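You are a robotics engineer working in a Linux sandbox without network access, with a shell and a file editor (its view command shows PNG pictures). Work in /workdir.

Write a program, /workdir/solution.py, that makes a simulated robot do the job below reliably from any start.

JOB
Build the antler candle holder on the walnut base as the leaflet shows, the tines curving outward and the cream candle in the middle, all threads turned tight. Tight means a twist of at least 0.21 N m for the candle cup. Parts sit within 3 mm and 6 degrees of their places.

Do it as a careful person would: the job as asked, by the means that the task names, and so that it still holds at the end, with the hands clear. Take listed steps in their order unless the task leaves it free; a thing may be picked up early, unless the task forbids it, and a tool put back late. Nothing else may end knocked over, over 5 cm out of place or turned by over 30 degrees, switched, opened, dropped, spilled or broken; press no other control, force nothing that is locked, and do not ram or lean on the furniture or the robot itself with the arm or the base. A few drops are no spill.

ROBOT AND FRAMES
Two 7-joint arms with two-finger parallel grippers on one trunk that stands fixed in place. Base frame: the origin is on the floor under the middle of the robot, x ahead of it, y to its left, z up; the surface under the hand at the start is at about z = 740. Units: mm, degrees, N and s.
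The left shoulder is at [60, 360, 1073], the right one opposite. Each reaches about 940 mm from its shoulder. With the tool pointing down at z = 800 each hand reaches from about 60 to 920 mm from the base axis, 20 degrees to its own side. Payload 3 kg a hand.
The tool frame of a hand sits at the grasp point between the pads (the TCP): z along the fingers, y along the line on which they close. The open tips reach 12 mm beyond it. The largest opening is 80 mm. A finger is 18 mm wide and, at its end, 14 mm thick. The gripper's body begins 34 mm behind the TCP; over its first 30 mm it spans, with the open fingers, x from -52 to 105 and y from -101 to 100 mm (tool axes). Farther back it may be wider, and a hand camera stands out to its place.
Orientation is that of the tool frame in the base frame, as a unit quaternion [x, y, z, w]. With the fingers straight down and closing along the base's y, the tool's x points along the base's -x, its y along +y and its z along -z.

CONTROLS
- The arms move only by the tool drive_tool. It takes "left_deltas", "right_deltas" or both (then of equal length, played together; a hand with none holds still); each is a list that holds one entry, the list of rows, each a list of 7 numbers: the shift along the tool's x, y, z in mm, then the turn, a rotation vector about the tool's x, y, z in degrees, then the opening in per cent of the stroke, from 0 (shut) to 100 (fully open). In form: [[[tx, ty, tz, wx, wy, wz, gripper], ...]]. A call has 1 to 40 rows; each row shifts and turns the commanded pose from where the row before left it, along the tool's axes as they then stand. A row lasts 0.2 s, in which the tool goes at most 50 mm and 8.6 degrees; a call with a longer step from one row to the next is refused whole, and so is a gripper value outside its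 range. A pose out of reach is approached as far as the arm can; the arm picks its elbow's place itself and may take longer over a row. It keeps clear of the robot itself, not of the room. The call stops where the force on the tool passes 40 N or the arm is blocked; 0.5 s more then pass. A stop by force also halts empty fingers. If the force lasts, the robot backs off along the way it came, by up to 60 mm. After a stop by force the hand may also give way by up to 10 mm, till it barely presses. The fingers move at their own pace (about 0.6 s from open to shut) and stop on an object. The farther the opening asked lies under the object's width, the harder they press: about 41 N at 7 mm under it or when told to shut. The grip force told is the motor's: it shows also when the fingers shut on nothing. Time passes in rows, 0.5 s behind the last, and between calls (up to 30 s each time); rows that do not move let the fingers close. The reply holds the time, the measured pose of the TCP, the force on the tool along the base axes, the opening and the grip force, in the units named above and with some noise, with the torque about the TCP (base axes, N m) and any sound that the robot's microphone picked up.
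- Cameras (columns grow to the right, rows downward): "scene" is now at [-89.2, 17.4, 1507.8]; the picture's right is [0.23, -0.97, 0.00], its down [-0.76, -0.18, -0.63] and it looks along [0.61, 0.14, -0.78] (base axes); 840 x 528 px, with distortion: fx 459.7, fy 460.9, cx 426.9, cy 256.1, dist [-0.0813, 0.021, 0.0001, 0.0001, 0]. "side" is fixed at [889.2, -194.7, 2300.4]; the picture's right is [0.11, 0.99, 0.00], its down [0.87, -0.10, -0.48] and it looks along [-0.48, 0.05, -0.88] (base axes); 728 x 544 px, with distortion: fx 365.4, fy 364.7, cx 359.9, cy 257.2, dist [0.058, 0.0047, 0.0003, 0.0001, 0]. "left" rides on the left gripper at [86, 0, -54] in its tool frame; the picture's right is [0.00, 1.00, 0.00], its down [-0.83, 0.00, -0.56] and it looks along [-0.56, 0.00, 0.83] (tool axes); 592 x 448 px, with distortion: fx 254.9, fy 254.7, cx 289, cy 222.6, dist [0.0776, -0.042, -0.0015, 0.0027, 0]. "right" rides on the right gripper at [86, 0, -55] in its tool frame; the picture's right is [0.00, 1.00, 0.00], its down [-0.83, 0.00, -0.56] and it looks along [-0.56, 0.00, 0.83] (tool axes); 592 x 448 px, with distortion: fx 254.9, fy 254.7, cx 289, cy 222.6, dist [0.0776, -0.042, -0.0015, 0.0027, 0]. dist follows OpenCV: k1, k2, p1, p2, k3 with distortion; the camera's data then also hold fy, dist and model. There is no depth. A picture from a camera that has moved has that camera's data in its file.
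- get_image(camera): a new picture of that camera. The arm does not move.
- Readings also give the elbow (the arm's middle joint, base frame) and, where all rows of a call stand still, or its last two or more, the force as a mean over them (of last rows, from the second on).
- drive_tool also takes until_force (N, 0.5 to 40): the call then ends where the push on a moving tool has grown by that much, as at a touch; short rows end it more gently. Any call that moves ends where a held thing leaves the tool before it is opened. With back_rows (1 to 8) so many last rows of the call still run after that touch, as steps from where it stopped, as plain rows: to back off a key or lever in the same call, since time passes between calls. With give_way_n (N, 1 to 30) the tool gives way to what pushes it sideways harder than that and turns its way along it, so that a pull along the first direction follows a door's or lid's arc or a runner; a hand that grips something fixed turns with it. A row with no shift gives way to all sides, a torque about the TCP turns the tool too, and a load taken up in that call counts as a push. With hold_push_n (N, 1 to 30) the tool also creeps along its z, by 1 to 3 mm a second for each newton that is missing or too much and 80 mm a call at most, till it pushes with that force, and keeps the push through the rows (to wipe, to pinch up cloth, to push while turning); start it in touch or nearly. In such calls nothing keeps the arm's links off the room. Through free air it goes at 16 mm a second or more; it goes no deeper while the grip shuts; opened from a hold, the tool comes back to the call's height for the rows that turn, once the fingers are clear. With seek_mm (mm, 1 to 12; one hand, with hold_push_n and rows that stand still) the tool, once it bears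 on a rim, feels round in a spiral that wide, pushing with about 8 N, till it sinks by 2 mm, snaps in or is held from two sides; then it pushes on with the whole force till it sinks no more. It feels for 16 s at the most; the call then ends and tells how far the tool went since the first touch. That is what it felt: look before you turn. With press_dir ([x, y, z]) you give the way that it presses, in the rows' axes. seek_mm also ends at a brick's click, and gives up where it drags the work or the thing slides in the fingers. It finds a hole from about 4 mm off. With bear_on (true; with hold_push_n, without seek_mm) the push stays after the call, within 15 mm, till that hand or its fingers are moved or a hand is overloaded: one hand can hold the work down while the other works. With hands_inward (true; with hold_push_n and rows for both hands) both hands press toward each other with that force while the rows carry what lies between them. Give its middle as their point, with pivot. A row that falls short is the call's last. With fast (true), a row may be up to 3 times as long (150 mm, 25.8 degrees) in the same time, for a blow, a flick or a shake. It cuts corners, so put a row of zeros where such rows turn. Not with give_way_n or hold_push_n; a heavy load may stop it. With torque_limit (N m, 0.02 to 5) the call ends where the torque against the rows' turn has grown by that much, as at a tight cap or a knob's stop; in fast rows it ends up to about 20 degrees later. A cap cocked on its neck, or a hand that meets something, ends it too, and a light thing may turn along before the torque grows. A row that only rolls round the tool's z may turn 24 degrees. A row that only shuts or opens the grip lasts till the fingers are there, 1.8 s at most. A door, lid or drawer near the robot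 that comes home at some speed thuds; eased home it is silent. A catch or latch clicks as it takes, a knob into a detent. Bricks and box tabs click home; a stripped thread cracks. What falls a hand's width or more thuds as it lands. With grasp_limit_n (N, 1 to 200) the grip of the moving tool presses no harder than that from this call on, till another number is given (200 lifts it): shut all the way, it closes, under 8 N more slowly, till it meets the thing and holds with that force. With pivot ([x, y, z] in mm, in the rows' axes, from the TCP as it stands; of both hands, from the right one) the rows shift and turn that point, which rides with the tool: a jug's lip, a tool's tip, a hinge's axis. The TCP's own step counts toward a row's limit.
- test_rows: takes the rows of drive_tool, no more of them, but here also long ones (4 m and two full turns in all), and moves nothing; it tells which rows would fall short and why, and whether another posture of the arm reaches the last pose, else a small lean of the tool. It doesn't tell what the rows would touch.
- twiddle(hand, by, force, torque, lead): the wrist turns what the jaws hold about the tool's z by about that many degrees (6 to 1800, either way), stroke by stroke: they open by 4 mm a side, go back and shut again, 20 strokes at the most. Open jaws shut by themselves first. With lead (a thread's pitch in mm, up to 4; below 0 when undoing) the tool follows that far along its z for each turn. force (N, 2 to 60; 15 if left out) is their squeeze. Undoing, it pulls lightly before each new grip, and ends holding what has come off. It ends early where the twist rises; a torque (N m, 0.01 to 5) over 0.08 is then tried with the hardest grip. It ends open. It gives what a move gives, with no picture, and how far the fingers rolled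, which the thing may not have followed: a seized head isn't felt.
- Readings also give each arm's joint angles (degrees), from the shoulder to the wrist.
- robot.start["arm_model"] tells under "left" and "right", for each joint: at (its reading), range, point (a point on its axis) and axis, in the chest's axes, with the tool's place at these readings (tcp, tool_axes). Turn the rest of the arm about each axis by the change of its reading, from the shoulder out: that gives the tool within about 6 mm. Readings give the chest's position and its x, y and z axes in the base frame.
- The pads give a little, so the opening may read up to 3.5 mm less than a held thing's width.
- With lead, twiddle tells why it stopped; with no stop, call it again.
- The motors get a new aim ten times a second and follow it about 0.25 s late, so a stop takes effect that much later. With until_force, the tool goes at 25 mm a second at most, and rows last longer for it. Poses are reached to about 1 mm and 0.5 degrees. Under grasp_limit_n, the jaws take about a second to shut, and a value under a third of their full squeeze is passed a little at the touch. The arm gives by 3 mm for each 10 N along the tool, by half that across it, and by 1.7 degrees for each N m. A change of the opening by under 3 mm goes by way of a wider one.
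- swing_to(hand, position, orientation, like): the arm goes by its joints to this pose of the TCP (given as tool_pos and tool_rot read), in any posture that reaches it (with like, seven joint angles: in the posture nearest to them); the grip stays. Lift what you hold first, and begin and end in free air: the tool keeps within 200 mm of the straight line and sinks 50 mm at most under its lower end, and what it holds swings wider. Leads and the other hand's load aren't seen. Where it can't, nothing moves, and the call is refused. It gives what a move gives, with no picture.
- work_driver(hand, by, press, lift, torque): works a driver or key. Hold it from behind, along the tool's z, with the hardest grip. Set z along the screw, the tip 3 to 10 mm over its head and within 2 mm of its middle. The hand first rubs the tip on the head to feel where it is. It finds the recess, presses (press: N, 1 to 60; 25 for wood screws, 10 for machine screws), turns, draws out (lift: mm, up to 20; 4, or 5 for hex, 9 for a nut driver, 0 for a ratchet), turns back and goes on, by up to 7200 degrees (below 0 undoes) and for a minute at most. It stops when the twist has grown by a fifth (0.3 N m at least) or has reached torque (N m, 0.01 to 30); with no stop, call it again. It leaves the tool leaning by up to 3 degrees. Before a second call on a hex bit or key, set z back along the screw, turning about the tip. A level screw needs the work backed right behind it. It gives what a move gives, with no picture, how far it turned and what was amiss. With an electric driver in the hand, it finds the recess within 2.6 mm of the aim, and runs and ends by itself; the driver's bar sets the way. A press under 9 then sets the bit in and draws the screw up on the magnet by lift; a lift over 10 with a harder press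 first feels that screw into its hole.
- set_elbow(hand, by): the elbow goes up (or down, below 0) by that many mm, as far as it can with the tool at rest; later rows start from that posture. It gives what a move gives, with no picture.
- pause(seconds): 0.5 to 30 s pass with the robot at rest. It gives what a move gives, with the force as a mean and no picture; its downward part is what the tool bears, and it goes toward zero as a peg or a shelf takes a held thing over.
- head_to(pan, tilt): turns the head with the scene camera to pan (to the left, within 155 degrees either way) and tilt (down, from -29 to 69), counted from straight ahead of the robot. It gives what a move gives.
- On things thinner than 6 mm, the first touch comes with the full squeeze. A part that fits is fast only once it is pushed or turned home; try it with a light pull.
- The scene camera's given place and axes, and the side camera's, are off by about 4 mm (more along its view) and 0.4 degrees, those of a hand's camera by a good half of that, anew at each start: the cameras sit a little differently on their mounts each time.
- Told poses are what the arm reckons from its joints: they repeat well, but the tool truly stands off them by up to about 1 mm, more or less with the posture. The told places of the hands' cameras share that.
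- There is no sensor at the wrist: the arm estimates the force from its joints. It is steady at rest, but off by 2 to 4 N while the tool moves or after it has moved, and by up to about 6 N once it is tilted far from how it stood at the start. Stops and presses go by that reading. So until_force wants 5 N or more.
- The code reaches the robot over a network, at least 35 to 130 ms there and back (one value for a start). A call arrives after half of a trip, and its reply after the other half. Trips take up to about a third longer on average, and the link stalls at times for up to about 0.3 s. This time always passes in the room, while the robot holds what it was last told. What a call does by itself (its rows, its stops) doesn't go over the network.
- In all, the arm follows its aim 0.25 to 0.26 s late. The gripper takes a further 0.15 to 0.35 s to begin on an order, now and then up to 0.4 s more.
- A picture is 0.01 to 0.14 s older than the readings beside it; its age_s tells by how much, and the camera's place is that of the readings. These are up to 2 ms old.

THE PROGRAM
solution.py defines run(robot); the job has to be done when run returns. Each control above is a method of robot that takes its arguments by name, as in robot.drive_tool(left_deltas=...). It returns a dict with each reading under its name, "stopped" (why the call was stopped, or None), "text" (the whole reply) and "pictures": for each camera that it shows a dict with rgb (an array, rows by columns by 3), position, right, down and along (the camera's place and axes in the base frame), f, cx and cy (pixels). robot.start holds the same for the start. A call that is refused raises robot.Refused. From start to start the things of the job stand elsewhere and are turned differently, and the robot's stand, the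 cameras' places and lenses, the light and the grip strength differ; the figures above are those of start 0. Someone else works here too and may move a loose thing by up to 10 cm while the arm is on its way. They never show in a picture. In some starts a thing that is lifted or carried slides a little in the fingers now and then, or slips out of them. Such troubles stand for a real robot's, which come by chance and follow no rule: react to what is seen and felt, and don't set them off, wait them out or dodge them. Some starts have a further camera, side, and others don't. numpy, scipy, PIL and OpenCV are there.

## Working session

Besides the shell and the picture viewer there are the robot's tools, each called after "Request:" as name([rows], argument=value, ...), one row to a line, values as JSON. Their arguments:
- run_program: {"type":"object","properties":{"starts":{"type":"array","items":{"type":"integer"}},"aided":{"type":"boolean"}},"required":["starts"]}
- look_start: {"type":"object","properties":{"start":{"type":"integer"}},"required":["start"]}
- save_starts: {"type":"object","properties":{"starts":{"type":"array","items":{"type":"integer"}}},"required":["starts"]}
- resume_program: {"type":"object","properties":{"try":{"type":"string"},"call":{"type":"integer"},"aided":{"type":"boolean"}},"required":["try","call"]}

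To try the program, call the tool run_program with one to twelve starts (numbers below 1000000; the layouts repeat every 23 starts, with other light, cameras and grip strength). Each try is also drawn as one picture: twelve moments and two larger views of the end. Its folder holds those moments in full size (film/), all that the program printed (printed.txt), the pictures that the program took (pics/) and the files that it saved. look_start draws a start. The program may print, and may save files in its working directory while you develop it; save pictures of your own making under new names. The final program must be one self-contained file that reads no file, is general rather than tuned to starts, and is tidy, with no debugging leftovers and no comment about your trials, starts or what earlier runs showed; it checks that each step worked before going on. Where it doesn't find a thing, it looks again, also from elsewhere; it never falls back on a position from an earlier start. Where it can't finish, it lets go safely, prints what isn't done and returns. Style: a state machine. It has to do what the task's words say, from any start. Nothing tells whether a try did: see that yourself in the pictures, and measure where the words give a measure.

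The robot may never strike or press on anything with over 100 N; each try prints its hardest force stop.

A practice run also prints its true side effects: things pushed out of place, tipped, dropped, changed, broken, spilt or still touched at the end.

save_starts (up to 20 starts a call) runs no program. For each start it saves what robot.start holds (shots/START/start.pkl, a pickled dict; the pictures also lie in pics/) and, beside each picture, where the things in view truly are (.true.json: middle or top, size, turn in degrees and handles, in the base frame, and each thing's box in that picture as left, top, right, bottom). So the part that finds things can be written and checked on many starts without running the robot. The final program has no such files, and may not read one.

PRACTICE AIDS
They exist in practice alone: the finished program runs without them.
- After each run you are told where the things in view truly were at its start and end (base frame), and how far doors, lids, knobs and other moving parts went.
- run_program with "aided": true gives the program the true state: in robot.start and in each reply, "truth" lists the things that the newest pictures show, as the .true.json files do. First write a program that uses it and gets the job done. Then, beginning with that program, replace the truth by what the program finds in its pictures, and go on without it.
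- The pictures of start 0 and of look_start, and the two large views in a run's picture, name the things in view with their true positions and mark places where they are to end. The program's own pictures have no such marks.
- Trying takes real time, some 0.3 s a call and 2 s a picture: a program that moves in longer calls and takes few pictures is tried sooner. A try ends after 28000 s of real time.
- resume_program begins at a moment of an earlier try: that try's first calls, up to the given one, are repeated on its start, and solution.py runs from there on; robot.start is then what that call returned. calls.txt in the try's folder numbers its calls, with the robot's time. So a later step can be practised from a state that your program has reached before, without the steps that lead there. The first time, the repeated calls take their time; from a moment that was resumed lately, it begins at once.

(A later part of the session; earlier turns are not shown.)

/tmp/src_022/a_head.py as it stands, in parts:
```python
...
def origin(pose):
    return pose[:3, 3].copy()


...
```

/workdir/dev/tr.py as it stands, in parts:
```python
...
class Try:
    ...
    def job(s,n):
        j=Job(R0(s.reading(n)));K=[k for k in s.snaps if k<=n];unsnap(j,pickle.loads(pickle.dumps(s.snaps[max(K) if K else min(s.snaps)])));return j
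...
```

```bash
cd /workdir; sed -n 95,330p dev/src/d_arm.py
```

```text
            arm.reading = reading
        if reading["stopped"]:
            return reading["stopped"]
    return None


def go_together(paths):
    """Takes each arm through its list of poses in free air."""
    stopped = drive({arm: arm.rows_through(path) for arm, path in paths.items()})
    arrived = [arm.note_arrival(path[-1]) for arm, path in paths.items()]
    for arm in paths:
        arm.check_hold()
    if stopped or not all(arrived):
        raise Setback(stopped or "an arm fell short of its goal")


class Arm:
    """One arm with its gripper and its camera."""

    def __init__(self, robot, name):
        self.robot, self.name, self.reading = robot, name, robot.start
        self.model = model = robot.start["arm_model"][name]
        self.chest = shift(robot.start["chest position"])
        self.shoulder = apply(self.chest, model["point"][1])
        self.roll_sign = np.sign(np.dot(model["axis"][6], model["tool_axes"][2]))
        self.roll_range = np.sort(self.roll_sign * np.array(model["range"][6]))
        self.aim = self.pose
        self.way_out = None
        self.opening = OPEN
        self.held = None
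        self.held_width = 0.0
        self.camera_offsets = []
        self.mount, self.table_tone = CAMERA_MOUNT, np.zeros(2)

    @property
    def pose(self):
        pose = shift(self.reading[self.name + "_tool_pos"])
        pose[:3, :3] = Rotation.from_quat(self.reading[self.name + "_tool_rot"]).as_matrix()
        return pose

    @property
    def width(self):
        return self.reading[self.name + "_gripper_width"]

    @property
    def joints(self):
        return np.array(self.reading[self.name + "_joint angles"])

    @property
    def roll(self):
        return self.roll_sign * self.joints[6]

    @property
    def load(self):
        """The held part in the base frame; held has it in the tool frame."""
        return self.held.moved(self.pose)

    def forward(self, joints):
        """The tool's pose and the places of the elbow and the wrist at some joint angles."""
        model, motion, places = self.model, self.chest, []
        for change, point, axis in zip(joints - model["at"], model["point"], np.array(model["axis"])):
            places.append(apply(motion, point))
            motion = motion @ about(point, turn(change * axis))
        tool = shift(model["tcp"])
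        tool[:3, :3] = np.transpose(model["tool_axes"])
        return motion @ tool, places[3], places[4]

    def joints_for(self, pose, elbow_limit, from_here=False):
        """Joint angles for a pose: near the present ones, or with the elbow up and right of a limit."""
        _, bend, roll, _, swivel, limbs = self.posture(pose)
        low, high = np.transpose(self.model["range"])
        pan = heading(limbs[4] - self.shoulder) * self.model["axis"][0][2]
        seed = self.joints if from_here else [pan, 30, 0, 100, 0, bend, self.roll_sign * roll]

        def misses(joints):
            tool, elbow, wrist = self.forward(joints)
            unwanted = joints - seed if from_here else np.r_[
                0 if swivel else joints[2], wrist - limbs[4], 10 * max(0, elbow[1] - elbow_limit),
                10 * (joints - joints.clip(low + 12, high - 12))]
            return np.r_[((tool - pose)[:3] * (200, 200, 200, 1)).ravel(), 0.01 * unwanted]

        return least_squares(misses, seed, ftol=1e-4).x

    def swivelled(self, pose, swivel):
        """The posture at a pose with the elbow swung inward from straight up, by radians."""
        axis, ahead = pose[:3, 2], unit(origin(pose) - self.shoulder)
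        leftward = unit(np.cross(Z, ahead))
        upward, inward = np.cross(axis, leftward), -np.sign(self.shoulder[1])
        up = np.cos(swivel) * Z + np.sin(swivel) * inward * leftward
        knuckle = origin(pose) - WRIST_BACK * axis
        for _ in range(3):
            rise = ahead @ upward
            aside = ahead + (np.hypot(rise, 0.38) - rise) * upward + 0.11 * inward * leftward
            aside = unit(aside - (aside @ axis) * axis)
            wrist = knuckle - WRIST_ASIDE * aside
            stretch, out = norm(wrist - self.shoulder), unit(wrist - self.shoulder)
            cosine = (stretch ** 2 + FOREARM ** 2 - UPPER_ARM ** 2) / (2 * stretch * FOREARM)
            dip = np.arccos(min(cosine, 1)) + np.radians(FOREARM_KINK)
            ahead = np.cos(dip) * out - np.sin(dip) * unit(up - up @ out * out)
        roll, middle = -heading(-aside @ pose[:3, :3]), self.roll_range.mean()
        plate = wrist + 75 * inward * np.cross(aside, axis)
        limbs = np.array([knuckle + 40 * axis, knuckle, knuckle - 38 * axis, (wrist + knuckle) / 2,
                          wrist, plate, plate - 100 * ahead, wrist - 220 * ahead])
        return Posture(stretch, heading((ahead @ axis, ahead @ aside)), middle + wrap(roll - middle),
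                       np.ptp(self.roll_range) / 2 - abs(wrap(roll - middle)), swivel, limbs)

    def posture(self, pose):
        """How the arm is likely to stand: elbow up, unless the wrist needs more room to roll."""
        posture = self.swivelled(pose, 0.0)
        for swivel in (0.25, 0.5, 0.75):
            if posture.spare_roll < LEAST_SPARE_ROLL:
                posture = max(posture, self.swivelled(pose, swivel), key=lambda p: p.spare_roll)
        return posture

    def strain(self, pose):
        """How awkward a pose is for the arm: nought if easy, infinite if out of reach."""
        stretch, bend, _, spare_roll, swivel, _ = self.posture(pose)
        if not (220 < stretch < LONGEST_STRETCH and 0 < bend < 150 and spare_roll > LEAST_SPARE_ROLL):
            return np.inf
        return (0.15 * max(0, stretch - 665) + 0.02 * max(0, 32 - bend) ** 2
                + 0.15 * max(0, 45 - spare_roll) + 12 * swivel)

    def between(self, start, goal, step=45.0, step_angle=8.3):
        """Poses that ease from one to the other, rolling the way round that the wrist allows."""
        way = origin(goal) - origin(start)
        swing = tip_over(start[:3, 2], goal[:3, 2])
        change = self.posture(goal).roll - self.posture(start).roll
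        roll = change + wrap(turn_of(inv(swing @ start) @ goal)[2] - change)
        rows = max(norm(way) / step, np.hypot(roll, norm(turn_of(swing))) / step_angle)
        count = int(np.ceil(rows)) + (3 if rows > 0.1 else 1)
        from_end = np.minimum(np.arange(count), np.arange(count)[::-1]) + 0.5
        pace = np.sin(np.minimum(from_end / 3, 1) * np.pi / 2) ** 2
        return [shift(s * way) @ about(origin(start), turn(s * turn_of(swing))) @ start @ turn(s * roll * Z)
                for s in np.cumsum(pace) / pace.sum()]

    def row(self, step=np.eye(4)):
        return [float(v) for v in (*origin(step), *turn_of(step), 100 * self.opening / OPEN)]

    def rows_through(self, path):
        poses = [self.aim]
        for goal in path:
            poses += self.between(poses[-1], goal)
        return [self.row(inv(a) @ b) for a, b in zip(poses, poses[1:])]

    def note_arrival(self, goal):
        """Keeps track of the commanded pose; tells whether the tool got to the goal, else eases off."""
        miss = inv(goal) @ self.pose
        off = max(norm(origin(miss)), 1.5 * norm(turn_of(miss)))
        share = 1.0 if off > 1.8 else 0.3
        self.aim = goal @ shift(share * origin(miss)) @ turn(share * turn_of(miss))
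        self.way_out = None
        if off >= 6 and not self.reading["stopped"]:
            count = int(off / 10) + 2
            drive({self: [self.row(shift(2 * origin(miss) / count))] * count})
            self.aim = self.pose
        return off < 6

    def check_hold(self):
        if self.held and self.width < 2.5:
            name, self.held = self.held.kind.name, None
            raise Setback(f"the {name} slipped out of the fingers")

    def note_slide(self, drop):
        """Takes in that the held part hangs lower than was thought, having slid along the fingers."""
        self.held = self.held.moved(shift(drop / -self.pose[2, 2] * Z))

    def go(self, *path):
        go_together({self: path})

    def swing(self, goal, joints, splits=2):
        """Goes to a pose by the joints, ending in a given posture. A way that is refused is halved."""
        try:
            self.reading = self.robot.swing_to(
                hand=self.name, position=origin(goal).tolist(), like=joints.tolist(),
                orientation=Rotation.from_matrix(goal[:3, :3]).as_quat().tolist())
        except self.robot.Refused:
            if not splits:
                return self.go(goal)
            halfway = (self.joints + joints) / 2
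            self.swing(self.forward(halfway)[0], halfway, splits - 1)
            return self.swing(goal, joints, splits - 1)
        arrived = self.note_arrival(goal)
        self.check_hold()
        if self.reading["stopped"] or not arrived:
            raise Setback(self.reading["stopped"] or "an arm fell short of its goal")

    def settle(self, goal):
        """Goes to a pose and then takes out what is left of the error."""
        self.go(goal)
        miss = origin(goal) - origin(self.pose)
        if norm(miss[:2]) > 0.45:
            self.go(shift(0.6 * miss) @ self.aim)

    def feel(self, way, force=7.0, pace=4.0):
        """Moves slowly along a vector till it meets something; returns how far it fell short."""
        if self.way_out is None:
            self.way_out = origin(self.aim)
        count = int(np.ceil(norm(way) / pace))
        step = shift(way @ self.aim[:3, :3] / count)
        touched = drive({self: [self.row(step)] * count}, until_force=force)
        gone = (origin(self.pose) - origin(self.aim)) @ unit(way)
        self.aim = shift(gone * unit(way) if touched else way) @ self.aim
        self.check_hold()
        return norm(way) - gone

    def press(self, force):
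        """Pushes along the tool with a force, which stays on after it."""
        drive({self: [self.row()] * 3}, hold_push_n=force)
        self.aim = self.pose

    def roll_by(self, degrees, lead=0.0, pace=24.0, **options):
        """Rolls about the tool's axis, going along it by lead for each full turn."""
        count = int(np.ceil(abs(degrees) / pace))
        step = shift(lead * degrees / 360 / count * Z) @ turn(0.9999 * degrees / count * Z)
        stopped = drive({self: [self.row(step)] * count}, **options)
        self.aim = self.pose
        return stopped

    def tighten(self, torque):
        """Grips hard, bears down, turns on slowly and lets go; tells whether the twist got this high."""
        opening = self.opening
        self.jaws(0.0, grasp_limit_n=200)
        self.press(6.0)
        stopped = self.roll_by(16, pace=1.0, torque_limit=torque)
        self.jaws(opening)
        return "torque" in (stopped or "")

    def jaws(self, opening, **options):
        self.opening = opening
        drive({self: [self.row()]}, **options)

    def grip(self, thing, width, gently=False):
        """Shuts the jaws on a thing of some width and checks that they stopped on it."""
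        wide = self.opening
        if gently:
            self.jaws(0.0, grasp_limit_n=LIGHT_GRIP - 1)
```

```bash
cd /workdir; sed -n 1,95p dev/src/d_arm.py; echo ...; sed -n 330,370p dev/src/d_arm.py
```

```text
# ----------------------------------------------------------------------------- the arms

OPEN, LIGHT_GRIP, SLIDE_ROOM = 80.0, 8.0, 10.0
SHOULDERS = np.array([(60, 360, 1073), (60, -360, 1073.0)])
UPPER_ARM, FOREARM, FOREARM_KINK = 326.6, 392.8, 12.1
WRIST_BACK, WRIST_ASIDE = 207.0, 88.0
LONGEST_STRETCH, LEAST_SPARE_ROLL, ELBOW_ROOM = 715.0, 18.0, 195.0
SIDESTEPS = -np.array([(0, 0, 0), (0, 70, 0), (80, 0, 0), (0, 120, 0), (110, 70, 0), (100, 25, 0),
                       (170, 0, 0), (200, 110, 0)])
LIMB_RADII = np.array([48, 50, 50, 52, 55, 60, 50, 70])
# Boxes round the hand in the tool frame. A finger's are counted from its pad.
BODY_BOXES = np.array([[(-21, -88, -70), (21, 88, -34)], [(-16, -100, -70), (16, 100, -41)],
                       [(-32, -102, -105), (32, 102, -70)], [(-52, -18, -82), (-21, 18, -46)],
                       [(70, -14, -83), (95, 14, -46)], [(95, -14, -83), (109, 14, -60)],
                       [(21, -8, -95), (70, 8, -62)], [(0, -75, -150), (75, 75, -105)],
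                       [(-45, -45, -160), (45, 45, -105)]], float)
FINGER_BOXES = np.array([[(-9, 0, -7), (9, 14, 12)], [(-9, 8, -15), (9, 21, -7)],
                         [(-10, 12, -34), (10, 26.5, -15)]], float)


class Setback(Exception):
    """A step did not go as planned."""


class Posture(NamedTuple):
    """How an arm stands: shoulder to wrist, the wrist's angles and the centres of LIMB_RADII."""

    stretch: float
    bend: float
    roll: float
    spare_roll: float
    swivel: float
    limbs: np.ndarray


def hand_boxes(opening):
    finger = FINGER_BOXES + opening / 2 * Y
    return np.vstack([finger, np.sort(finger * (1, -1, 1), 1), BODY_BOXES])


@functools.cache
def hand_corners(opening):
    return np.vstack([box(*corners.T) for corners in hand_boxes(opening)])


def gap_to(boxes, pose, points, most=20.0):
    """The distance from boxes that ride on a pose to the nearest of the points, up to most."""
    own = apply(inv(pose), points)
    own = own[own[:, 2] < boxes[:, 1, 2].max() + most]
    own = own[((own > boxes[:, 0].min(0) - most) & (own < boxes[:, 1].max(0) + most)).all(1)]
    for low, high in boxes:
        near = own[own[:, 2] < high[2] + most]
        most = norm(near - near.clip(low, high), axis=1).min(initial=most)
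    return most


@functools.cache
def hand_cloud(opening):
    return np.vstack([skin(box(*corners.T), 8.0) for corners in hand_boxes(opening)])


def edge_points(boxes):
    """Points along the edges of boxes, the corners first."""
    pairs = [pair for corners in boxes for pair in itertools.combinations(box(*corners.T), 2)
             if np.count_nonzero(pair[0] - pair[1]) == 1]
    return np.vstack([box(*corners.T) for corners in boxes]
                     + [np.linspace(a, b, int(norm(b - a) / 30) + 2)[1:-1] for a, b in pairs])


BODY_EDGES = edge_points(BODY_BOXES)
BALL = unit(skin(box(*[(-1, 1)] * 3), 0.5))


def table_tone(views):
    """The colour of the table: the greenest one that is common in these views."""
    places = grid(np.arange(300, 800, 8.0), np.arange(-300, 500, 8.0), TABLE)
    tones = np.vstack([view.read(view.tone, pixels)[view.read(view.open, pixels) > 0, :2]
                       for view in views for pixels in [view.project(places)]])
    tone = np.median(tones[tones[:, 0] <= np.percentile(tones[:, 0], 30)], 0)
    for _ in range(5):
        tone = np.median(tones[norm(tones - tone, axis=1) < 0.08], 0)
    return tone


def drive(rows, **options):
    """Plays rows, given for each arm, together; returns why the robot stopped early, if it did."""
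    length = max(map(len, rows.values()))
    rows = {arm: own + [arm.row()] * (length - len(own)) for arm, own in rows.items()}
    for first in range(0, length, 40):
        deltas = {arm.name + "_deltas": [own[first:first + 40]] for arm, own in rows.items()}
        reading = next(iter(rows)).robot.drive_tool(**deltas, **options)
        for arm in rows:
            arm.reading = reading
...
            self.jaws(0.0, grasp_limit_n=LIGHT_GRIP - 1)
        self.jaws(0.0, grasp_limit_n=200)
        if not 0.7 * width - 2 < self.width < wide - 2:
            self.jaws(wide)
            raise Setback(f"the jaws did not shut on the {thing.kind.name}")
        self.held, self.held_width = Thing(thing.kind, inv(self.pose) @ thing.pose), width

    def let_go(self, opening):
        self.held = None
        self.jaws(opening)

    def snapshot(self):
        """A picture of the hand's camera, with the pose of the tool that it was taken at."""
        view = View(self.robot.get_image(camera=self.name)["pictures"][self.name])
        tool = view.pose @ inv(CAMERA_MOUNT)
        self.camera_offsets.append(origin(tool) - origin(self.pose))
        view.tool = shift(-np.median(self.camera_offsets, 0)) @ tool
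        view.opening = self.width
        return view

    def calibrate(self, snapshots):
        """Learns where the camera sits and how it sees the table from snapshots with open jaws."""
        self.mount = shift(mount_error(snapshots, OPEN)) @ CAMERA_MOUNT
        self.table_tone = table_tone(snapshots)

    def develop(self, view):
        """Applies the calibration to a snapshot and masks the fingers."""
        view.pose = view.tool @ self.mount
        view.tone[..., :2] -= self.table_tone
        pieces = hand_pieces(view.opening)
        if self.held:
            pieces = [np.maximum(piece, (2, -np.inf, -np.inf)) for piece in pieces]
        view.open = view.open_past([apply(view.tool, piece) for piece in pieces])
        return view

    def look(self):
        return self.develop(self.snapshot())


class Obstacles:
    """What one arm has to keep clear of: points, the table and the walls at its left and back."""
```

```bash
cd /workdir; cat dev/s2.py | head -50; ls tries | tail -15; cat dev/tr.py
```

```text
from tr import *
for f in sorted(glob.glob('/workdir/runs/02[12]_start*')):
    T=Try(os.path.basename(f))
    for n,S in sorted(T.snaps.items()):
        if S['state']!='SCREW':continue
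        b=T.next_pic(n);a=max(k for k in T.pics if k<=n)
        c0,c1,b0,b1=T.truth(a,'cup'),T.truth(b,'cup'),T.truth(a,'base')[0],T.truth(b,'base')[0]
        z=[T.reading(k)['left_tool_pos'][2] for k in (n,b-2)]
        if c0 and c1 and c0[0]['centre'][2]-c1[0]['centre'][2]>10:
            print(f[-2:],n,'turned %.0f'%((c0[0]['yaw']-c1[0]['yaw']-b0['yaw']+b1['yaw'])%360),'base',np.subtract(b1['centre'],b0['centre'])[:2],b1['yaw']-b0['yaw'],z)
# offline access to a recorded try
import os;os.environ['OMP_NUM_THREADS']=os.environ['OPENBLAS_NUM_THREADS']='1'
from core import *
import core
_s=open('/workdir/dev/t_full.py').read();exec(_s[:_s.index('def spy')])
class R0:
    class Refused(Exception):pass
    def __init__(s,st):s.start=st
class Try:
    def __init__(s,name):
        s.f=sorted(glob.glob('/workdir/runs/'+name))[-1];s.start,s.rec=pickle.load(open(s.f+'/rec.pkl','rb'));s.snaps=pickle.load(open(s.f+'/snaps.pkl','rb'))
        P=sorted([f for f in glob.glob(s.f+'/pics/*.png') if '/000_' not in f],key=lambda f:int(os.path.basename(f).split('_')[0]))
        N=[i+1 for i,r in enumerate(s.rec) if r[0]=='get_image'];s.pics=dict(zip(N[::-1],P[::-1]))
    def reading(s,n): return {**s.start,**([{}]+[r for a,k,r in s.rec[:n] if a!='get_image'])[-1]}
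    def job(s,n):
        j=Job(R0(s.reading(n)));K=[k for k in s.snaps if k<=n];unsnap(j,pickle.loads(pickle.dumps(s.snaps[max(K) if K else min(s.snaps)])));return j
    def view(s,n,j=None):
        j=j or s.job(n-1);h=s.rec[n-1][1]['camera'];a=getattr(j,h);r0=a.reading;a.reading=s.reading(n);j.robot.get_image=lambda camera:{'pictures':{h:loadpic(s.pics[n])}};v=a.look();a.reading=r0;return v
    def truth(s,n,name=''): return [t for t in s.rec[n-1][2].get('truth',[]) if name in t['name']]
    def next_pic(s,n): return min(k for k in s.pics if k>n)
def why(ob,p,op):
    c=apply(p,hand_corners(round(op)));st,b,r,_,_,L=ob.arm.posture(p)
    own=apply(inv(p),ob.points);D=np.array([norm(own-own.clip(l,h),axis=1) for l,h in hand_boxes(op)]);i,k=np.unravel_index(D.argmin(),D.shape)
    return 'st %.0f bend %.0f roll %.0f | z %.1f body %.0f wall %.0f limbwall %.0f limb %.0f box%d %.0f %s'%(st,b,r,c[:,2].min()-740,c[-72:,2].min()-740,(ob.walls-c[:,:2]).min(),((ob.walls-L[:,:2]).min(1)-LIMB_RADII).min(),(ob.tree.query(L)[0]-LIMB_RADII).min(),i,D.min(),ob.points[k].round())
def sheet(ims,n=4,f='a'):
    ims=ims+[ims[0]*0]*(-len(ims)%n);cv2.imwrite('/workdir/v/%s.png'%f,np.vstack([np.hstack(ims[i:i+n]) for i in range(0,len(ims),n)])[...,::-1])ls: cannot access 'tries': No such file or directory
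```

```bash
cd /workdir; cat > dev/s3.py <<'E'
import sys
from tr import *
T=Try(sys.argv[1]);k=int(sys.argv[2]) if len(sys.argv)>2 else 0
ns=[n for n,S in sorted(T.snaps.items()) if S['state']=='SCREW'];n=ns[k]
m=min(k for k in T.snaps if k>n)
j=T.job(n);print('target',origin(j.target).round(1),'held',origin(j.left.held.pose).round(1),'tool',origin(j.left.pose).round(1))
for i in range(n-2,m+1):
    a,kw,r=T.rec[i]
    if a=='get_image':continue
    rows=np.array(kw['left_deltas'][0]);o={k:v for k,v in kw.items() if 'deltas' not in k}
    print(i+1,len(rows),'dz%.1f r%.0f g%.0f'%(rows[:,2].sum(),rows[:,5].sum(),rows[-1,6]),o,r['left_tool_pos'],'w',r['left_gripper_width'],'F',r['left_contact_force'],'T',r['left_torque'][2],'j7',r['left_joint angles'][6],(r['stopped'] or '')[:40])
E
cd dev; python s3.py 022_start72 0; echo; python s3.py 022_start72 1 | head -5
```

```text
Traceback (most recent call last):
  File "/workdir/dev/s3.py", line 6, in <module>
    j=T.job(n);print('target',origin(j.target).round(1),'held',origin(j.left.held.pose).round(1),'tool',origin(j.left.pose).round(1))
                              ~~~~~~^^^^^^^^^^
  File "/workdir/dev/src/a_head.py", line 79, in origin
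    return pose[:3, 3].copy()
           ~~~~^^^^^^^
TypeError: 'NoneType' object is not subscriptable
Traceback (most recent call last):
  File "/workdir/dev/s3.py", line 6, in <module>
    j=T.job(n);print('target',origin(j.target).round(1),'held',origin(j.left.held.pose).round(1),'tool',origin(j.left.pose).round(1))
                              ~~~~~~^^^^^^^^^^
  File "/workdir/dev/src/a_head.py", line 79, in origin
    return pose[:3, 3].copy()
           ~~~~^^^^^^^
TypeError: 'NoneType' object is not subscriptable
```

```bash
cd /workdir; cat dev/t_full.py; sed -i "s/print('target',origin(j.target).round(1),/print('target',origin(j.world.base.pose@j.seats[0].pose).round(1),/" dev/s3.py; cd dev; python s3.py 022_start72 0
```

```text
import json,sys
KN={k.name:k for k in KIT}
def pack(t): return t and (t.kind.name,t.pose,t.sunk)
def unpack(t): return t and Thing(KN[t[0]],t[1],t[2])
def snap(j,state):
    w=dict(j.world.__dict__);w['standing']=[pack(t) for t in w['standing']];w['built']=[pack(t) for t in w['built']]
    w['leaflets']=[(t.kind.corners[:,0].min(),j.world.back,(t.kind.corners[:,1].min(),t.kind.corners[:,1].max())) for t in w['leaflets']];w['places']=w['places'] if w['places'] is None else w['places'][[0,-1],[0,-1]]
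    return dict(w=w,n=len(j.seats),state=state,arms=[(a.mount,a.table_tone,a.camera_offsets[:],pack(a.held),a.held_width,a.opening,a.aim) for a in(j.left,j.right)])
def unsnap(j,S):
    w=j.world;w.__dict__.update(S['w']);w.standing=[unpack(t) for t in w.standing];w.built=[unpack(t) for t in w.built];w.leaflets=[leaflet(*l) for l in w.leaflets]
    a,b=w.places;w.places=grid(np.arange(a[0],b[0]+1,CELL),np.arange(a[1],b[1]+1,CELL),TABLE)
    j.seats=j.seats[len(j.seats)-S['n']:]
    for a,x in zip((j.left,j.right),S['arms']): a.mount,a.table_tone,a.camera_offsets,h,a.held_width,a.opening,a.aim=x;a.held=unpack(h)
def spy(name):
    f=globals()[name]
    def g(thing,*a,**k):
        p=thing.pose.copy();h=thing.heart;r=f(thing,*a,**k)
        if sys._getframe(1).f_code.co_name not in('search','locate','best_fit','<genexpr>'): log('   ',name,thing.kind.name,'%.2f'%r,'at',thing.heart,'moved',thing.heart-h,'turn',turn_of(thing.pose@inv(p)))
        return r
    globals()[name]=g
spy('fit');spy('locate')
_bf=best_fit
def best_fit(G,*a,**k):
    p=G[0].pose.copy();h=G[0].heart;r,t=_bf(G,*a,**k);log('    best',t.kind.name,'#%d %.2f'%(G.index(t),r),'moved',t.heart-h,'turn',turn_of(t.pose@inv(p)));return r,t
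SB=[]
class Quit(BaseException):pass
def run(robot):
    cfg=json.load(open('/workdir/dev/cfg.json'));S=None
    if 'arm_model' not in robot.start or robot.start['t']>0:
        st,rec=pickle.load(open(cfg['from']+'/rec.pkl','rb'));S=pickle.load(open(cfg['from']+'/snaps.pkl','rb'))[cfg['call']]
    robot=Tap(robot)
    if S: robot.start=robot.last={**st,**[r for n,k,r in rec[:cfg['call']] if n!='get_image'][-1]};robot.n=cfg['call'];robot.rec=rec[:cfg['call']]
    j=Job(robot);snaps={};t00=time.time()
    if cfg.get('only'): j.seats=[s for i,s in enumerate(j.seats) if i in cfg['only']]
    if cfg.get('focus'):
        far=[t for t in robot.start['truth'] if 'pan' in t['name'] and t['centre'][0]>820 and -185<t['centre'][1]<-155]
        j.seats=j.seats[4:7] if far else j.seats[10:14];wt=j.ways_to
        def ways_to(T):
            F=[t for t in T if (t.heart[0]>700 and t.heart[1]<-100 if far else t.heart[1]>j.world.edge-135)]
            if not F and not j.world.missing(j.seats[0].kind): print('FOCUS DONE');raise Quit
            return wt(F)
        j.ways_to=ways_to
    if S: unsnap(j,S);j.views=[None]*(S['state']!='SEEK');j.wake=lambda:State[S['state']]
    def wrap_state(name):
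        f=getattr(j,name)
        def g():
            log('==',name,'left',len(j.seats),j.seats[0].kind.name if j.seats else '','call',robot.n,'real %.0f'%(time.time()-t00))
            if name in('choose','mount','hand_over','screw','finish','seek','recover','set_down','inspect'): snaps[robot.n]=snap(j,name.upper())
            if name=='recover' and len(SB)>=cfg.get('most',99) or time.time()-t00>cfg.get('real',3600) or os.path.exists('/workdir/dev/STOP'): raise Quit
            try: nx=f()
            except Exception as e: log('!!',repr(e));SB.append(e);print('call',robot.n,end=' ');raise
            if name=='choose' and nx.name in('PICK','NUDGE'):
                g=j.grasp;log('    chose',g.thing.kind.name,g.thing.heart,j.arm.name,j.purpose.name,'lean %.0f open %.0f'%(angle(g.pose[:3,2],-Z),g.opening),getattr(g,'way',''),'skew %.0f h %.0f'%(90-angle(g.pose[:3,1],g.thing.axis),(inv(g.thing.pose)@g.pose)[2,3]))
            return nx
        setattr(j,name,g)
    for s in State:
        if s is not State.END: wrap_state(s.name.lower())
    try: j.run()
    except Quit: print('quit, left',len(j.seats))
    except Exception: print(traceback.format_exc()[-900:])
    print('real %.0f'%(time.time()-t00))
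    pickle.dump((robot.start if not S else st,robot.rec),open('rec.pkl','wb'));pickle.dump(snaps,open('snaps.pkl','wb'))
target [623.2  16.1 816.5] held [ 0.1  0.1 26.1] tool [623.1  16.4 847.9]
233 2 dz1.5 r0 g0 {} [623.2, 16.5, 858.3] w 29.4 F [0.7, 1.8, -0.4] T 0.0 j7 33.9 
234 5 dz12.9 r0 g0 {'until_force': 8.0} [623.1, 16.4, 847.9] w 29.4 F [-1.7, 2.3, 6.2] T -0.06 j7 33.9 
235 1 dz0.0 r0 g50 {} [623.1, 16.4, 847.9] w 40.3 F [0.8, 0.6, 0.0] T -0.02 j7 33.9 
236 2 dz0.0 r-29 g50 {} [623.4, 16.2, 845.0] w 40.3 F [0.0, 1.1, -0.2] T -0.01 j7 60.0 
237 1 dz0.0 r0 g0 {'grasp_limit_n': 8.0} [623.2, 16.1, 844.9] w 29.4 F [-0.3, 1.0, 0.2] T 0.03 j7 59.9 
238 9 dz0.8 r216 g0 {} [623.5, 16.2, 844.6] w 29.4 F [0.1, 1.4, -1.0] T 0.04 j7 -135.4 
239 1 dz0.0 r0 g50 {} [623.4, 16.2, 844.5] w 40.6 F [-0.4, 1.6, -0.6] T 0.09 j7 -134.7 
240 9 dz0.0 r-216 g50 {} [623.8, 17.0, 844.2] w 40.6 F [0.1, 1.8, 1.2] T -0.04 j7 60.1 
241 1 dz0.0 r0 g0 {'grasp_limit_n': 8.0} [623.3, 16.5, 844.3] w 29.8 F [-0.1, 2.1, 0.4] T -0.09 j7 59.5 
242 9 dz0.8 r216 g0 {} [622.7, 16.4, 843.7] w 29.4 F [-3.6, 4.7, 1.1] T -0.1 j7 -135.3 
243 1 dz0.0 r0 g50 {} [622.6, 16.4, 843.7] w 40.3 F [1.1, 1.8, -0.2] T -0.06 j7 -135.6 
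244 9 dz0.0 r-216 g50 {} [623.2, 16.3, 843.0] w 40.3 F [0.9, 1.9, -1.5] T -0.06 j7 58.6 
245 1 dz0.0 r0 g0 {'grasp_limit_n': 8.0} [623.5, 16.6, 843.0] w 30.1 F [0.6, 1.9, -1.4] T 0.01 j7 58.3 
246 9 dz0.8 r216 g0 {} [622.8, 16.4, 842.7] w 30.1 F [-2.9, 1.9, 0.4] T -0.04 j7 -136.4 
247 1 dz0.0 r0 g50 {} [623.7, 16.6, 842.7] w 40.0 F [-0.2, 2.2, 0.4] T -0.07 j7 -136.1 
248 9 dz0.0 r-216 g50 {} [623.6, 16.4, 842.2] w 40.0 F [-0.6, 2.2, 0.3] T 0.0 j7 58.9 
249 1 dz0.0 r0 g0 {'grasp_limit_n': 8.0} [623.6, 16.4, 842.5] w 30.4 F [-0.7, 1.9, 1.0] T 0.03 j7 58.5 
250 9 dz0.8 r216 g0 {} [622.8, 16.1, 841.9] w 30.4 F [-2.5, 2.3, -0.5] T -0.01 j7 -136.5 
251 1 dz0.0 r0 g50 {} [623.3, 15.9, 841.3] w 40.3 F [-0.1, 1.7, -0.7] T 0.05 j7 -136.1 
252 9 dz0.0 r-216 g50 {} [623.8, 16.3, 841.1] w 40.3 F [0.3, 1.0, 1.4] T 0.1 j7 58.6 
253 1 dz0.0 r0 g0 {'grasp_limit_n': 8.0} [623.4, 16.2, 841.2] w 30.4 F [0.4, 0.9, 1.1] T 0.08 j7 58.1 
254 9 dz0.8 r216 g0 {} [622.9, 16.1, 841.0] w 30.4 F [-2.9, 2.9, 0.0] T 0.07 j7 -136.0 
255 1 dz0.0 r0 g50 {} [623.4, 15.9, 840.3] w 40.3 F [0.0, 1.6, -0.5] T 0.11 j7 -135.7 
256 9 dz0.0 r-216 g50 {} [624.0, 16.8, 840.9] w 40.3 F [-0.4, 1.4, 0.1] T -0.02 j7 59.0 
257 1 dz0.0 r0 g0 {'grasp_limit_n': 8.0} [623.6, 16.6, 840.4] w 29.8 F [-0.3, 2.1, 0.2] T -0.03 j7 58.7 
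258 9 dz0.8 r216 g0 {} [622.8, 16.3, 840.2] w 29.8 F [-3.9, 2.2, 1.6] T 0.08 j7 -136.3 
259 1 dz0.0 r0 g50 {} [623.8, 16.5, 839.2] w 40.6 F [-1.1, 0.7, -0.1] T 0.03 j7 -135.9 
260 9 dz0.0 r-216 g50 {} [623.8, 16.9, 839.6] w 40.6 F [0.3, 2.1, -0.2] T 0.0 j7 58.5 
261 1 dz0.0 r0 g0 {'grasp_limit_n': 8.0} [623.6, 16.7, 839.7] w 29.8 F [0.2, 1.8, -0.3] T 0.01 j7 58.1 
262 9 dz0.8 r216 g0 {} [622.5, 16.3, 839.1] w 29.8 F [-1.6, 1.1, 0.0] T 0.04 j7 -135.5 
263 1 dz0.0 r0 g50 {} [623.5, 16.3, 838.9] w 40.0 F [0.5, 0.9, -0.1] T 0.06 j7 -135.5 
264 9 dz0.0 r-216 g50 {} [624.3, 16.2, 839.2] w 40.0 F [0.3, 1.8, -1.0] T -0.04 j7 58.1 
265 1 dz0.0 r0 g0 {'grasp_limit_n': 8.0} [624.1, 16.4, 839.1] w 30.4 F [2.7, 1.6, -1.3] T -0.06 j7 58.0 
266 9 dz0.8 r216 g0 {} [623.5, 15.4, 838.3] w 30.4 F [-0.6, -0.9, 1.0] T 0.11 j7 -136.0 
267 1 dz0.0 r0 g50 {} [623.2, 16.1, 838.3] w 40.3 F [-0.1, 1.1, -0.3] T 0.09 j7 -135.6 
268 5 dz0.0 r-108 g50 {} [623.4, 16.8, 837.7] w 40.3 F [-0.5, 0.8, -0.9] T 0.04 j7 -38.0 
269 1 dz0.0 r0 g0 {'grasp_limit_n': 200} [622.3, 15.7, 837.8] w 29.4 F [-2.0, -0.5, 0.3] T -0.13 j7 -38.5 
270 3 dz0.0 r0 g0 {'hold_push_n': 6.0} [622.3, 15.7, 837.8] w 29.4 F [-4.9, 1.5, 6.1] T -0.11 j7 -38.5 
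271 16 dz0.0 r16 g0 {'torque_limit': 0.34} [622.4, 15.4, 837.8] w 29.4 F [-2.2, 1.4, 1.9] T -0.02 j7 -39.8 stopped in row 3 (left hand): the torque
272 1 dz0.0 r0 g50 {} [622.4, 15.4, 837.8] w 40.3 F [0.4, 0.2, -0.2] T 0.0 j7 -39.8 
273 1 dz0.0 r0 g0 {'grasp_limit_n': 200} [622.3, 15.4, 837.8] w 29.4 F [1.4, -1.0, -0.2] T -0.03 j7 -39.8 
274 3 dz0.0 r0 g0 {'hold_push_n': 6.0} [622.3, 15.4, 837.8] w 29.4 F [-4.0, 3.6, 7.5] T -0.08 j7 -39.8 
275 16 dz0.0 r16 g0 {'torque_limit': 0.24} [622.3, 15.3, 837.8] w 29.4 F [-1.7, 2.0, 0.9] T -0.18 j7 -40.2 stopped in row 2 (left hand): the torque
276 1 dz0.0 r0 g50 {} [622.2, 15.4, 837.7] w 40.3 F [-0.3, 0.6, -1.1] T 0.05 j7 -39.9 
277 4 dz-45.0 r0 g50 {} [622.4, 15.6, 882.7] w 40.3 F [0.8, 1.0, -2.9] T -0.03 j7 -40.7 
279 5 dz0.4 r-0 g50 {} [622.9, -53.3, 883.3] w 40.3 F [0.3, 1.4, -0.3] T 0.01 j7 -35.9 
```

```bash
cd /workdir/dev; python - <<'E'
from tr import *
T=Try('022_start72');print([(n,S['state']) for n,S in sorted(T.snaps.items())][14:34])
E
python s3.py 022_start72 2 | tail -22
```

```text
[(164, 'CHOOSE'), (172, 'MOUNT'), (184, 'CHOOSE'), (194, 'SET_DOWN'), (202, 'CHOOSE'), (210, 'MOUNT'), (220, 'CHOOSE'), (228, 'MOUNT'), (234, 'SCREW'), (278, 'CHOOSE'), (287, 'MOUNT'), (293, 'SCREW'), (337, 'RECOVER'), (339, 'CHOOSE'), (356, 'CHOOSE'), (364, 'MOUNT'), (474, 'RECOVER'), (475, 'SET_DOWN'), (483, 'CHOOSE'), (499, 'CHOOSE')]
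1402 9 dz0.8 r216 g0 {} [669.1, 175.9, 859.8] w 29.8 F [-0.9, 2.9, 2.0] T -0.12 j7 -137.5 
1403 1 dz0.0 r0 g50 {} [668.4, 174.7, 860.2] w 40.0 F [-0.7, 1.5, 1.1] T -0.08 j7 -137.3 
1404 9 dz0.0 r-216 g50 {} [668.6, 175.8, 860.2] w 40.0 F [-0.1, 0.9, -0.5] T 0.0 j7 58.9 
1405 1 dz0.0 r0 g0 {'grasp_limit_n': 8.0} [668.3, 175.7, 860.1] w 30.1 F [-1.5, 3.3, 0.2] T -0.03 j7 58.4 
1406 9 dz0.8 r216 g0 {} [668.4, 174.8, 860.7] w 30.4 F [1.1, 2.3, 1.6] T -0.02 j7 -137.9 
1407 1 dz0.0 r0 g50 {} [668.6, 174.8, 859.8] w 40.3 F [0.8, 1.2, 0.3] T 0.0 j7 -138.0 
1408 9 dz0.0 r-216 g50 {} [668.2, 174.8, 860.0] w 40.3 F [-1.1, 1.3, -0.9] T 0.05 j7 58.5 
1409 1 dz0.0 r0 g0 {'grasp_limit_n': 8.0} [668.7, 174.5, 859.7] w 30.1 F [0.4, -0.4, -0.3] T 0.0 j7 58.5 
1410 9 dz0.8 r216 g0 {} [668.5, 175.0, 859.4] w 30.4 F [0.1, 2.6, 2.0] T -0.04 j7 -137.5 
1411 1 dz0.0 r0 g50 {} [668.6, 174.9, 858.0] w 40.3 F [-1.0, 2.3, -0.7] T 0.01 j7 -137.5 
1412 5 dz0.0 r-108 g50 {} [668.3, 175.3, 859.1] w 40.3 F [-1.5, 1.5, 0.5] T -0.04 j7 -39.3 
1413 1 dz0.0 r0 g0 {'grasp_limit_n': 200} [668.4, 175.2, 858.4] w 29.4 F [-1.2, 2.8, 0.4] T -0.01 j7 -39.8 
1414 3 dz0.0 r0 g0 {'hold_push_n': 6.0} [668.5, 175.1, 858.3] w 29.4 F [-3.8, 3.3, 6.5] T 0.07 j7 -39.8 
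1415 16 dz0.0 r16 g0 {'torque_limit': 0.34} [668.8, 173.8, 858.0] w 29.4 F [-0.2, 1.5, 0.0] T -0.05 j7 -45.9 stopped in row 8 (left hand): the torque
1416 1 dz0.0 r0 g50 {} [668.8, 173.8, 858.0] w 40.3 F [-1.2, 1.4, 0.1] T 0.0 j7 -45.9 
1417 1 dz0.0 r0 g0 {'grasp_limit_n': 200} [668.9, 173.8, 858.1] w 29.4 F [-0.9, 1.4, 0.2] T 0.02 j7 -45.9 
1418 3 dz0.0 r0 g0 {'hold_push_n': 6.0} [668.9, 173.8, 858.1] w 29.4 F [-3.8, 2.4, 6.6] T 0.03 j7 -45.9 
1419 16 dz0.0 r16 g0 {'torque_limit': 0.24} [668.8, 173.6, 858.0] w 29.4 F [-1.7, 1.9, 0.6] T -0.05 j7 -46.3 stopped in row 3 (left hand): the torque
1420 1 dz0.0 r0 g50 {} [668.7, 173.6, 858.0] w 40.3 F [-1.2, 1.4, 0.1] T 0.05 j7 -45.8 
1421 5 dz-45.0 r-0 g50 {} [669.4, 174.5, 903.4] w 40.3 F [-1.2, 0.4, -0.5] T -0.05 j7 -46.8 
1423 5 dz-49.6 r-10 g50 {} [641.4, 221.8, 950.0] w 40.3 F [-1.4, 0.9, -1.3] T 0.0 j7 -51.6 
1424 1 dz0.0 r0 g100 {} [641.5, 221.7, 950.0] w 80.0 F [-1.3, 0.7, -1.1] T 0.01 j7 -51.6 Traceback (most recent call last):
  File "/workdir/dev/s3.py", line 8, in <module>
    a,kw,r=T.rec[i]
           ~~~~~^^^
IndexError: list index out of range
```

```bash
cd /workdir/dev; python s3.py 022_start72 1 | tail -18; grep -n "leaves\|left the" ../runs/022_start72/log.txt | head; cat ../runs/022_start72/printed.txt | head -12
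```

```text
321 9 dz0.8 r216 g0 {} [626.3, 214.8, 841.1] w 29.8 F [-1.5, 3.1, 0.8] T 0.05 j7 -154.1 
322 1 dz0.0 r0 g50 {} [627.6, 214.2, 841.1] w 40.6 F [0.5, -0.1, 0.3] T 0.04 j7 -153.7 
323 9 dz0.0 r-216 g50 {} [627.2, 215.5, 840.9] w 40.6 F [0.9, 0.0, -0.4] T 0.01 j7 40.4 
324 1 dz0.0 r0 g0 {'grasp_limit_n': 8.0} [627.6, 214.1, 841.1] w 29.4 F [0.5, 0.1, -0.1] T 0.02 j7 40.1 
325 9 dz0.8 r216 g0 {} [628.7, 211.3, 842.1] w 22.1 F [2.7, -4.2, 0.9] T 0.09 j7 -154.2 
326 1 dz0.0 r0 g50 {} [629.4, 211.0, 842.6] w 40.0 F [-0.9, 0.9, -0.1] T 0.09 j7 -154.6 
327 5 dz0.0 r-108 g50 {} [626.7, 217.9, 840.3] w 40.3 F [-3.6, 7.3, 2.5] T -0.12 j7 -56.5 
328 1 dz0.0 r0 g0 {'grasp_limit_n': 200} [627.7, 215.4, 840.4] w 0.0 F [0.2, 3.3, -0.6] T -0.03 j7 -56.8 
329 3 dz0.0 r0 g0 {'hold_push_n': 6.0} [628.3, 215.8, 838.6] w 0.0 F [-1.0, 5.9, 3.6] T -0.03 j7 -57.1 
330 16 dz0.0 r16 g0 {'torque_limit': 0.34} [627.5, 214.1, 837.2] w 0.0 F [0.9, -1.4, 2.9] T 0.26 j7 -70.9 
331 1 dz0.0 r0 g50 {} [627.2, 215.5, 837.4] w 21.4 F [0.6, 1.4, -0.8] T 0.02 j7 -71.0 stopped in row 1 (left hand): the force 
332 1 dz0.0 r0 g0 {'grasp_limit_n': 200} [628.0, 215.3, 837.5] w 0.0 F [0.2, 0.8, 0.1] T 0.09 j7 -71.0 
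333 3 dz0.0 r0 g0 {'hold_push_n': 6.0} [628.0, 215.2, 837.3] w 0.0 F [-2.4, 1.7, 6.5] T 0.03 j7 -71.1 
334 16 dz0.0 r16 g0 {'torque_limit': 0.24} [628.7, 213.1, 837.4] w 0.0 F [-0.8, -4.3, 4.7] T 0.08 j7 -85.1 
335 1 dz0.0 r0 g50 {} [628.6, 213.3, 837.4] w 40.0 F [-1.3, 0.3, -0.4] T -0.05 j7 -85.1 
336 7 dz-1.5 r-148 g50 {} [627.3, 214.7, 836.9] w 40.3 F [-1.5, 0.6, 4.8] T 0.04 j7 47.6 
337 1 dz0.0 r0 g0 {'grasp_limit_n': 8.0} [627.8, 215.3, 835.6] w 0.0 F [-1.2, 1.5, 0.6] T 0.05 j7 47.6 
338 4 dz-21.1 r0 g0 {} [628.1, 215.6, 856.3] w 0.0 F [1.2, 0.2, -0.5] T 0.03 j7 48.2 
call 19 PICK: the crown is not where it was
call 337 SCREW: the cup is not on its stud
call 474 INSERT: the cup does not find its seat
call 618 INSERT: the cup does not find its seat
call 760 INSERT: the cup does not find its seat
call 904 INSERT: the cup does not find its seat
call 1049 INSERT: the cup does not find its seat
call 1195 INSERT: the cup does not find its seat
call 1338 INSERT: the cup does not find its seat
call 1425 CHECK: the cup is not in its seat
quit, left 9
real 5495
```

```bash
cd /workdir; cat dev/src/f_plan.py | sed -n 1,135p
```

```text
# ----------------------------------------------------------------------------- planning

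LOOK_BACK = 55.0
TIP_CLEARANCE, TIGHT_PLAY, PAN_FLOOR = 1.5, 7.0, 3.0
LEANS = (0, 15, -15, 30, -28, 45, -42, 58)
GRIP_HEIGHTS = {CROWN: [17], SLEEVE: [25], PAN: [10], CUP: [26], RED: [60], CREAM: [60],
                TINE: [11, 24, 38, 52, -9]}
MOST_SKEW = {CROWN: 15, SLEEVE: 26, PAN: 3, CUP: 16, RED: 7, CREAM: 7, TINE: 72}
TAKE_HEIGHT, MOST_LEAN = 50.0, 58.0


@dataclass(eq=False)
class Seat:
    """Where a part ends, in the walnut base's frame, and how far it slides in to get there."""

    kind: Kind
    pose: np.ndarray
    depth: float


def leaflet_steps():
    """The leaflet's steps in order. Within a step the middle comes last, as it stands highest."""
    def on_studs(kinds, height, depth):
        return [Seat(kind, shift(stud + (height - STUDS[0, 2]) * Z), depth) for kind, stud in zip(kinds, STUDS)]

    return ([Seat(CROWN, shift(40 * Z), 73)] + on_studs([SLEEVE] * 3, 40, 47)
            + on_studs([PAN] * 3, 74, 13) + on_studs([CUP] * 3, 76.5, 10.5)
            + [Seat(TINE, shift(hole) @ turn(90 * np.sign(hole[1]) * Z), PEG_LENGTH) for hole in HOLES]
            + on_studs([RED, RED, CREAM], 90.5, 18))


@dataclass(eq=False)
class Grasp:
    """A way to take a thing.

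    hold is the tool's pose in the thing's frame, width what the jaws will read, play how much
    wider than needed they come, and short how far the TCP stays off the thing's axis.
    """

    thing: Thing
    hold: np.ndarray
    width: float
    play: float = 16.0
    short: tuple = (0.0, 0.0, 0.0)

    @property
    def back(self):
        """The way from the grasp to the pose that the hand looks and comes from."""
        _, across, ahead = (self.thing.pose @ self.hold)[:3, :3].T
        return LOOK_BACK * unit(Z - across[2] * across - 0.5 * ahead)

    def opening(self):
        own = apply(inv(self.hold), self.thing.kind.cloud) + self.short
        back = self.back @ (self.thing.pose @ self.hold)[:3, :3]
        own = np.vstack([own - share * back for share in (0, 0.1, 0.2)])
        between = own[(abs(own[:, 0]) < 11) & (own[:, 2] < 12)]
        return max(self.width, 2 * abs(between[:, 1]).max(initial=0)) + self.play

    @property
    def pose(self):
        """The tool's pose, raised as far as the fingertips need to clear the table."""
        pose = self.thing.pose @ self.hold @ shift(np.negative(self.short))
        tips = apply(pose, hand_corners(round(self.opening))[:16 * len(FINGER_BOXES)])
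        return shift(max(0, TABLE + TIP_CLEARANCE - tips[:, 2].min()) * Z) @ pose

    @property
    def stations(self):
        pose, back = self.pose, self.back
        return [(shift(share * back) @ pose, self.opening) for share in (0, 1, 0.3, 0.6)]

    def squared(self, tool):
        """The thing as it will lie once the jaws of a tool at this pose have lined it up."""
        middle, across = origin(self.thing.pose @ self.hold), tool[:3, 1]
        axis = self.thing.axis
        if self.thing.kind is TINE:
            axis = (self.thing.pose @ tine_section(origin(self.hold)[2])[0])[:3, 2]
        return self.thing.moved(shift((origin(tool) - middle) @ across * across)
                                @ about(middle, tip_over(axis, axis - axis @ across * across)))

    @property
    def flaw(self):
        """The cost of a thing that lies off the pads' middle; infinite if it can't be gripped."""
        pose = self.pose
        x, y, z = origin(inv(pose) @ self.thing.pose @ self.hold)
        if (abs(x) > 7 or abs(y) > 3 or z > 9 or self.opening > OPEN
                or gap_to(BODY_BOXES, pose, self.thing.cloud, 2.0) < 2):
            return np.inf
        cost = 0.6 * max(0, abs(x) - 3) + 0.8 * max(0, z - 5)
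        if self.thing.kind is TINE:
            ends = apply(inv(pose) @ self.thing.pose, TINE.corners)[:, 0]
            return cost if min(ends.max(), -ends.min()) > 20 * abs(self.hold[2, 1]) - 2 else np.inf
        return cost + 0.5 * max(0, angle(self.hold[:3, 2], -Z) - MOST_LEAN)


@dataclass(eq=False)
class Nudge:
    """A way to push a thing along a vector with a fingertip; it is planned like a grasp."""

    thing: Thing
    start: np.ndarray
    opening: float
    way: np.ndarray

    @property
    def pose(self):
        """The tool's pose before the push; start has it counted from the thing's heart."""
        return shift(self.thing.heart * (1, 1, 0)) @ self.start

    @property
    def back(self):
        return LOOK_BACK * unit(Z - 0.5 * self.start[:3, 2])

    @property
    def stations(self):
        offsets = [0 * Z, self.back, self.back / 2, self.way + self.back,
                   *np.linspace(self.way, 0 * Z, int(norm(self.way) / 15) + 1, endpoint=False)]
        return ((shift(offset) @ self.pose, self.opening) for offset in offsets)

    @property
    def flaw(self):
        """Infinite if the hand would come down on the thing."""
        boxes = hand_boxes(self.opening) if self.opening else BODY_BOXES
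        return 0.0 if gap_to(boxes, self.pose, self.thing.cloud, 1.0) > 0 else np.inf


def sections(thing, heights=None):
    """Yields (cost, pose, width) for the cross-sections at which a thing may be gripped."""
    for rank, height in enumerate(heights or GRIP_HEIGHTS[thing.kind]):
        section, radius = tine_section(height) if thing.kind is TINE else (shift(height * Z), thing.kind.width / 2)
        yield 0.4 * rank ** 2, thing.pose @ section, 2 * radius
```

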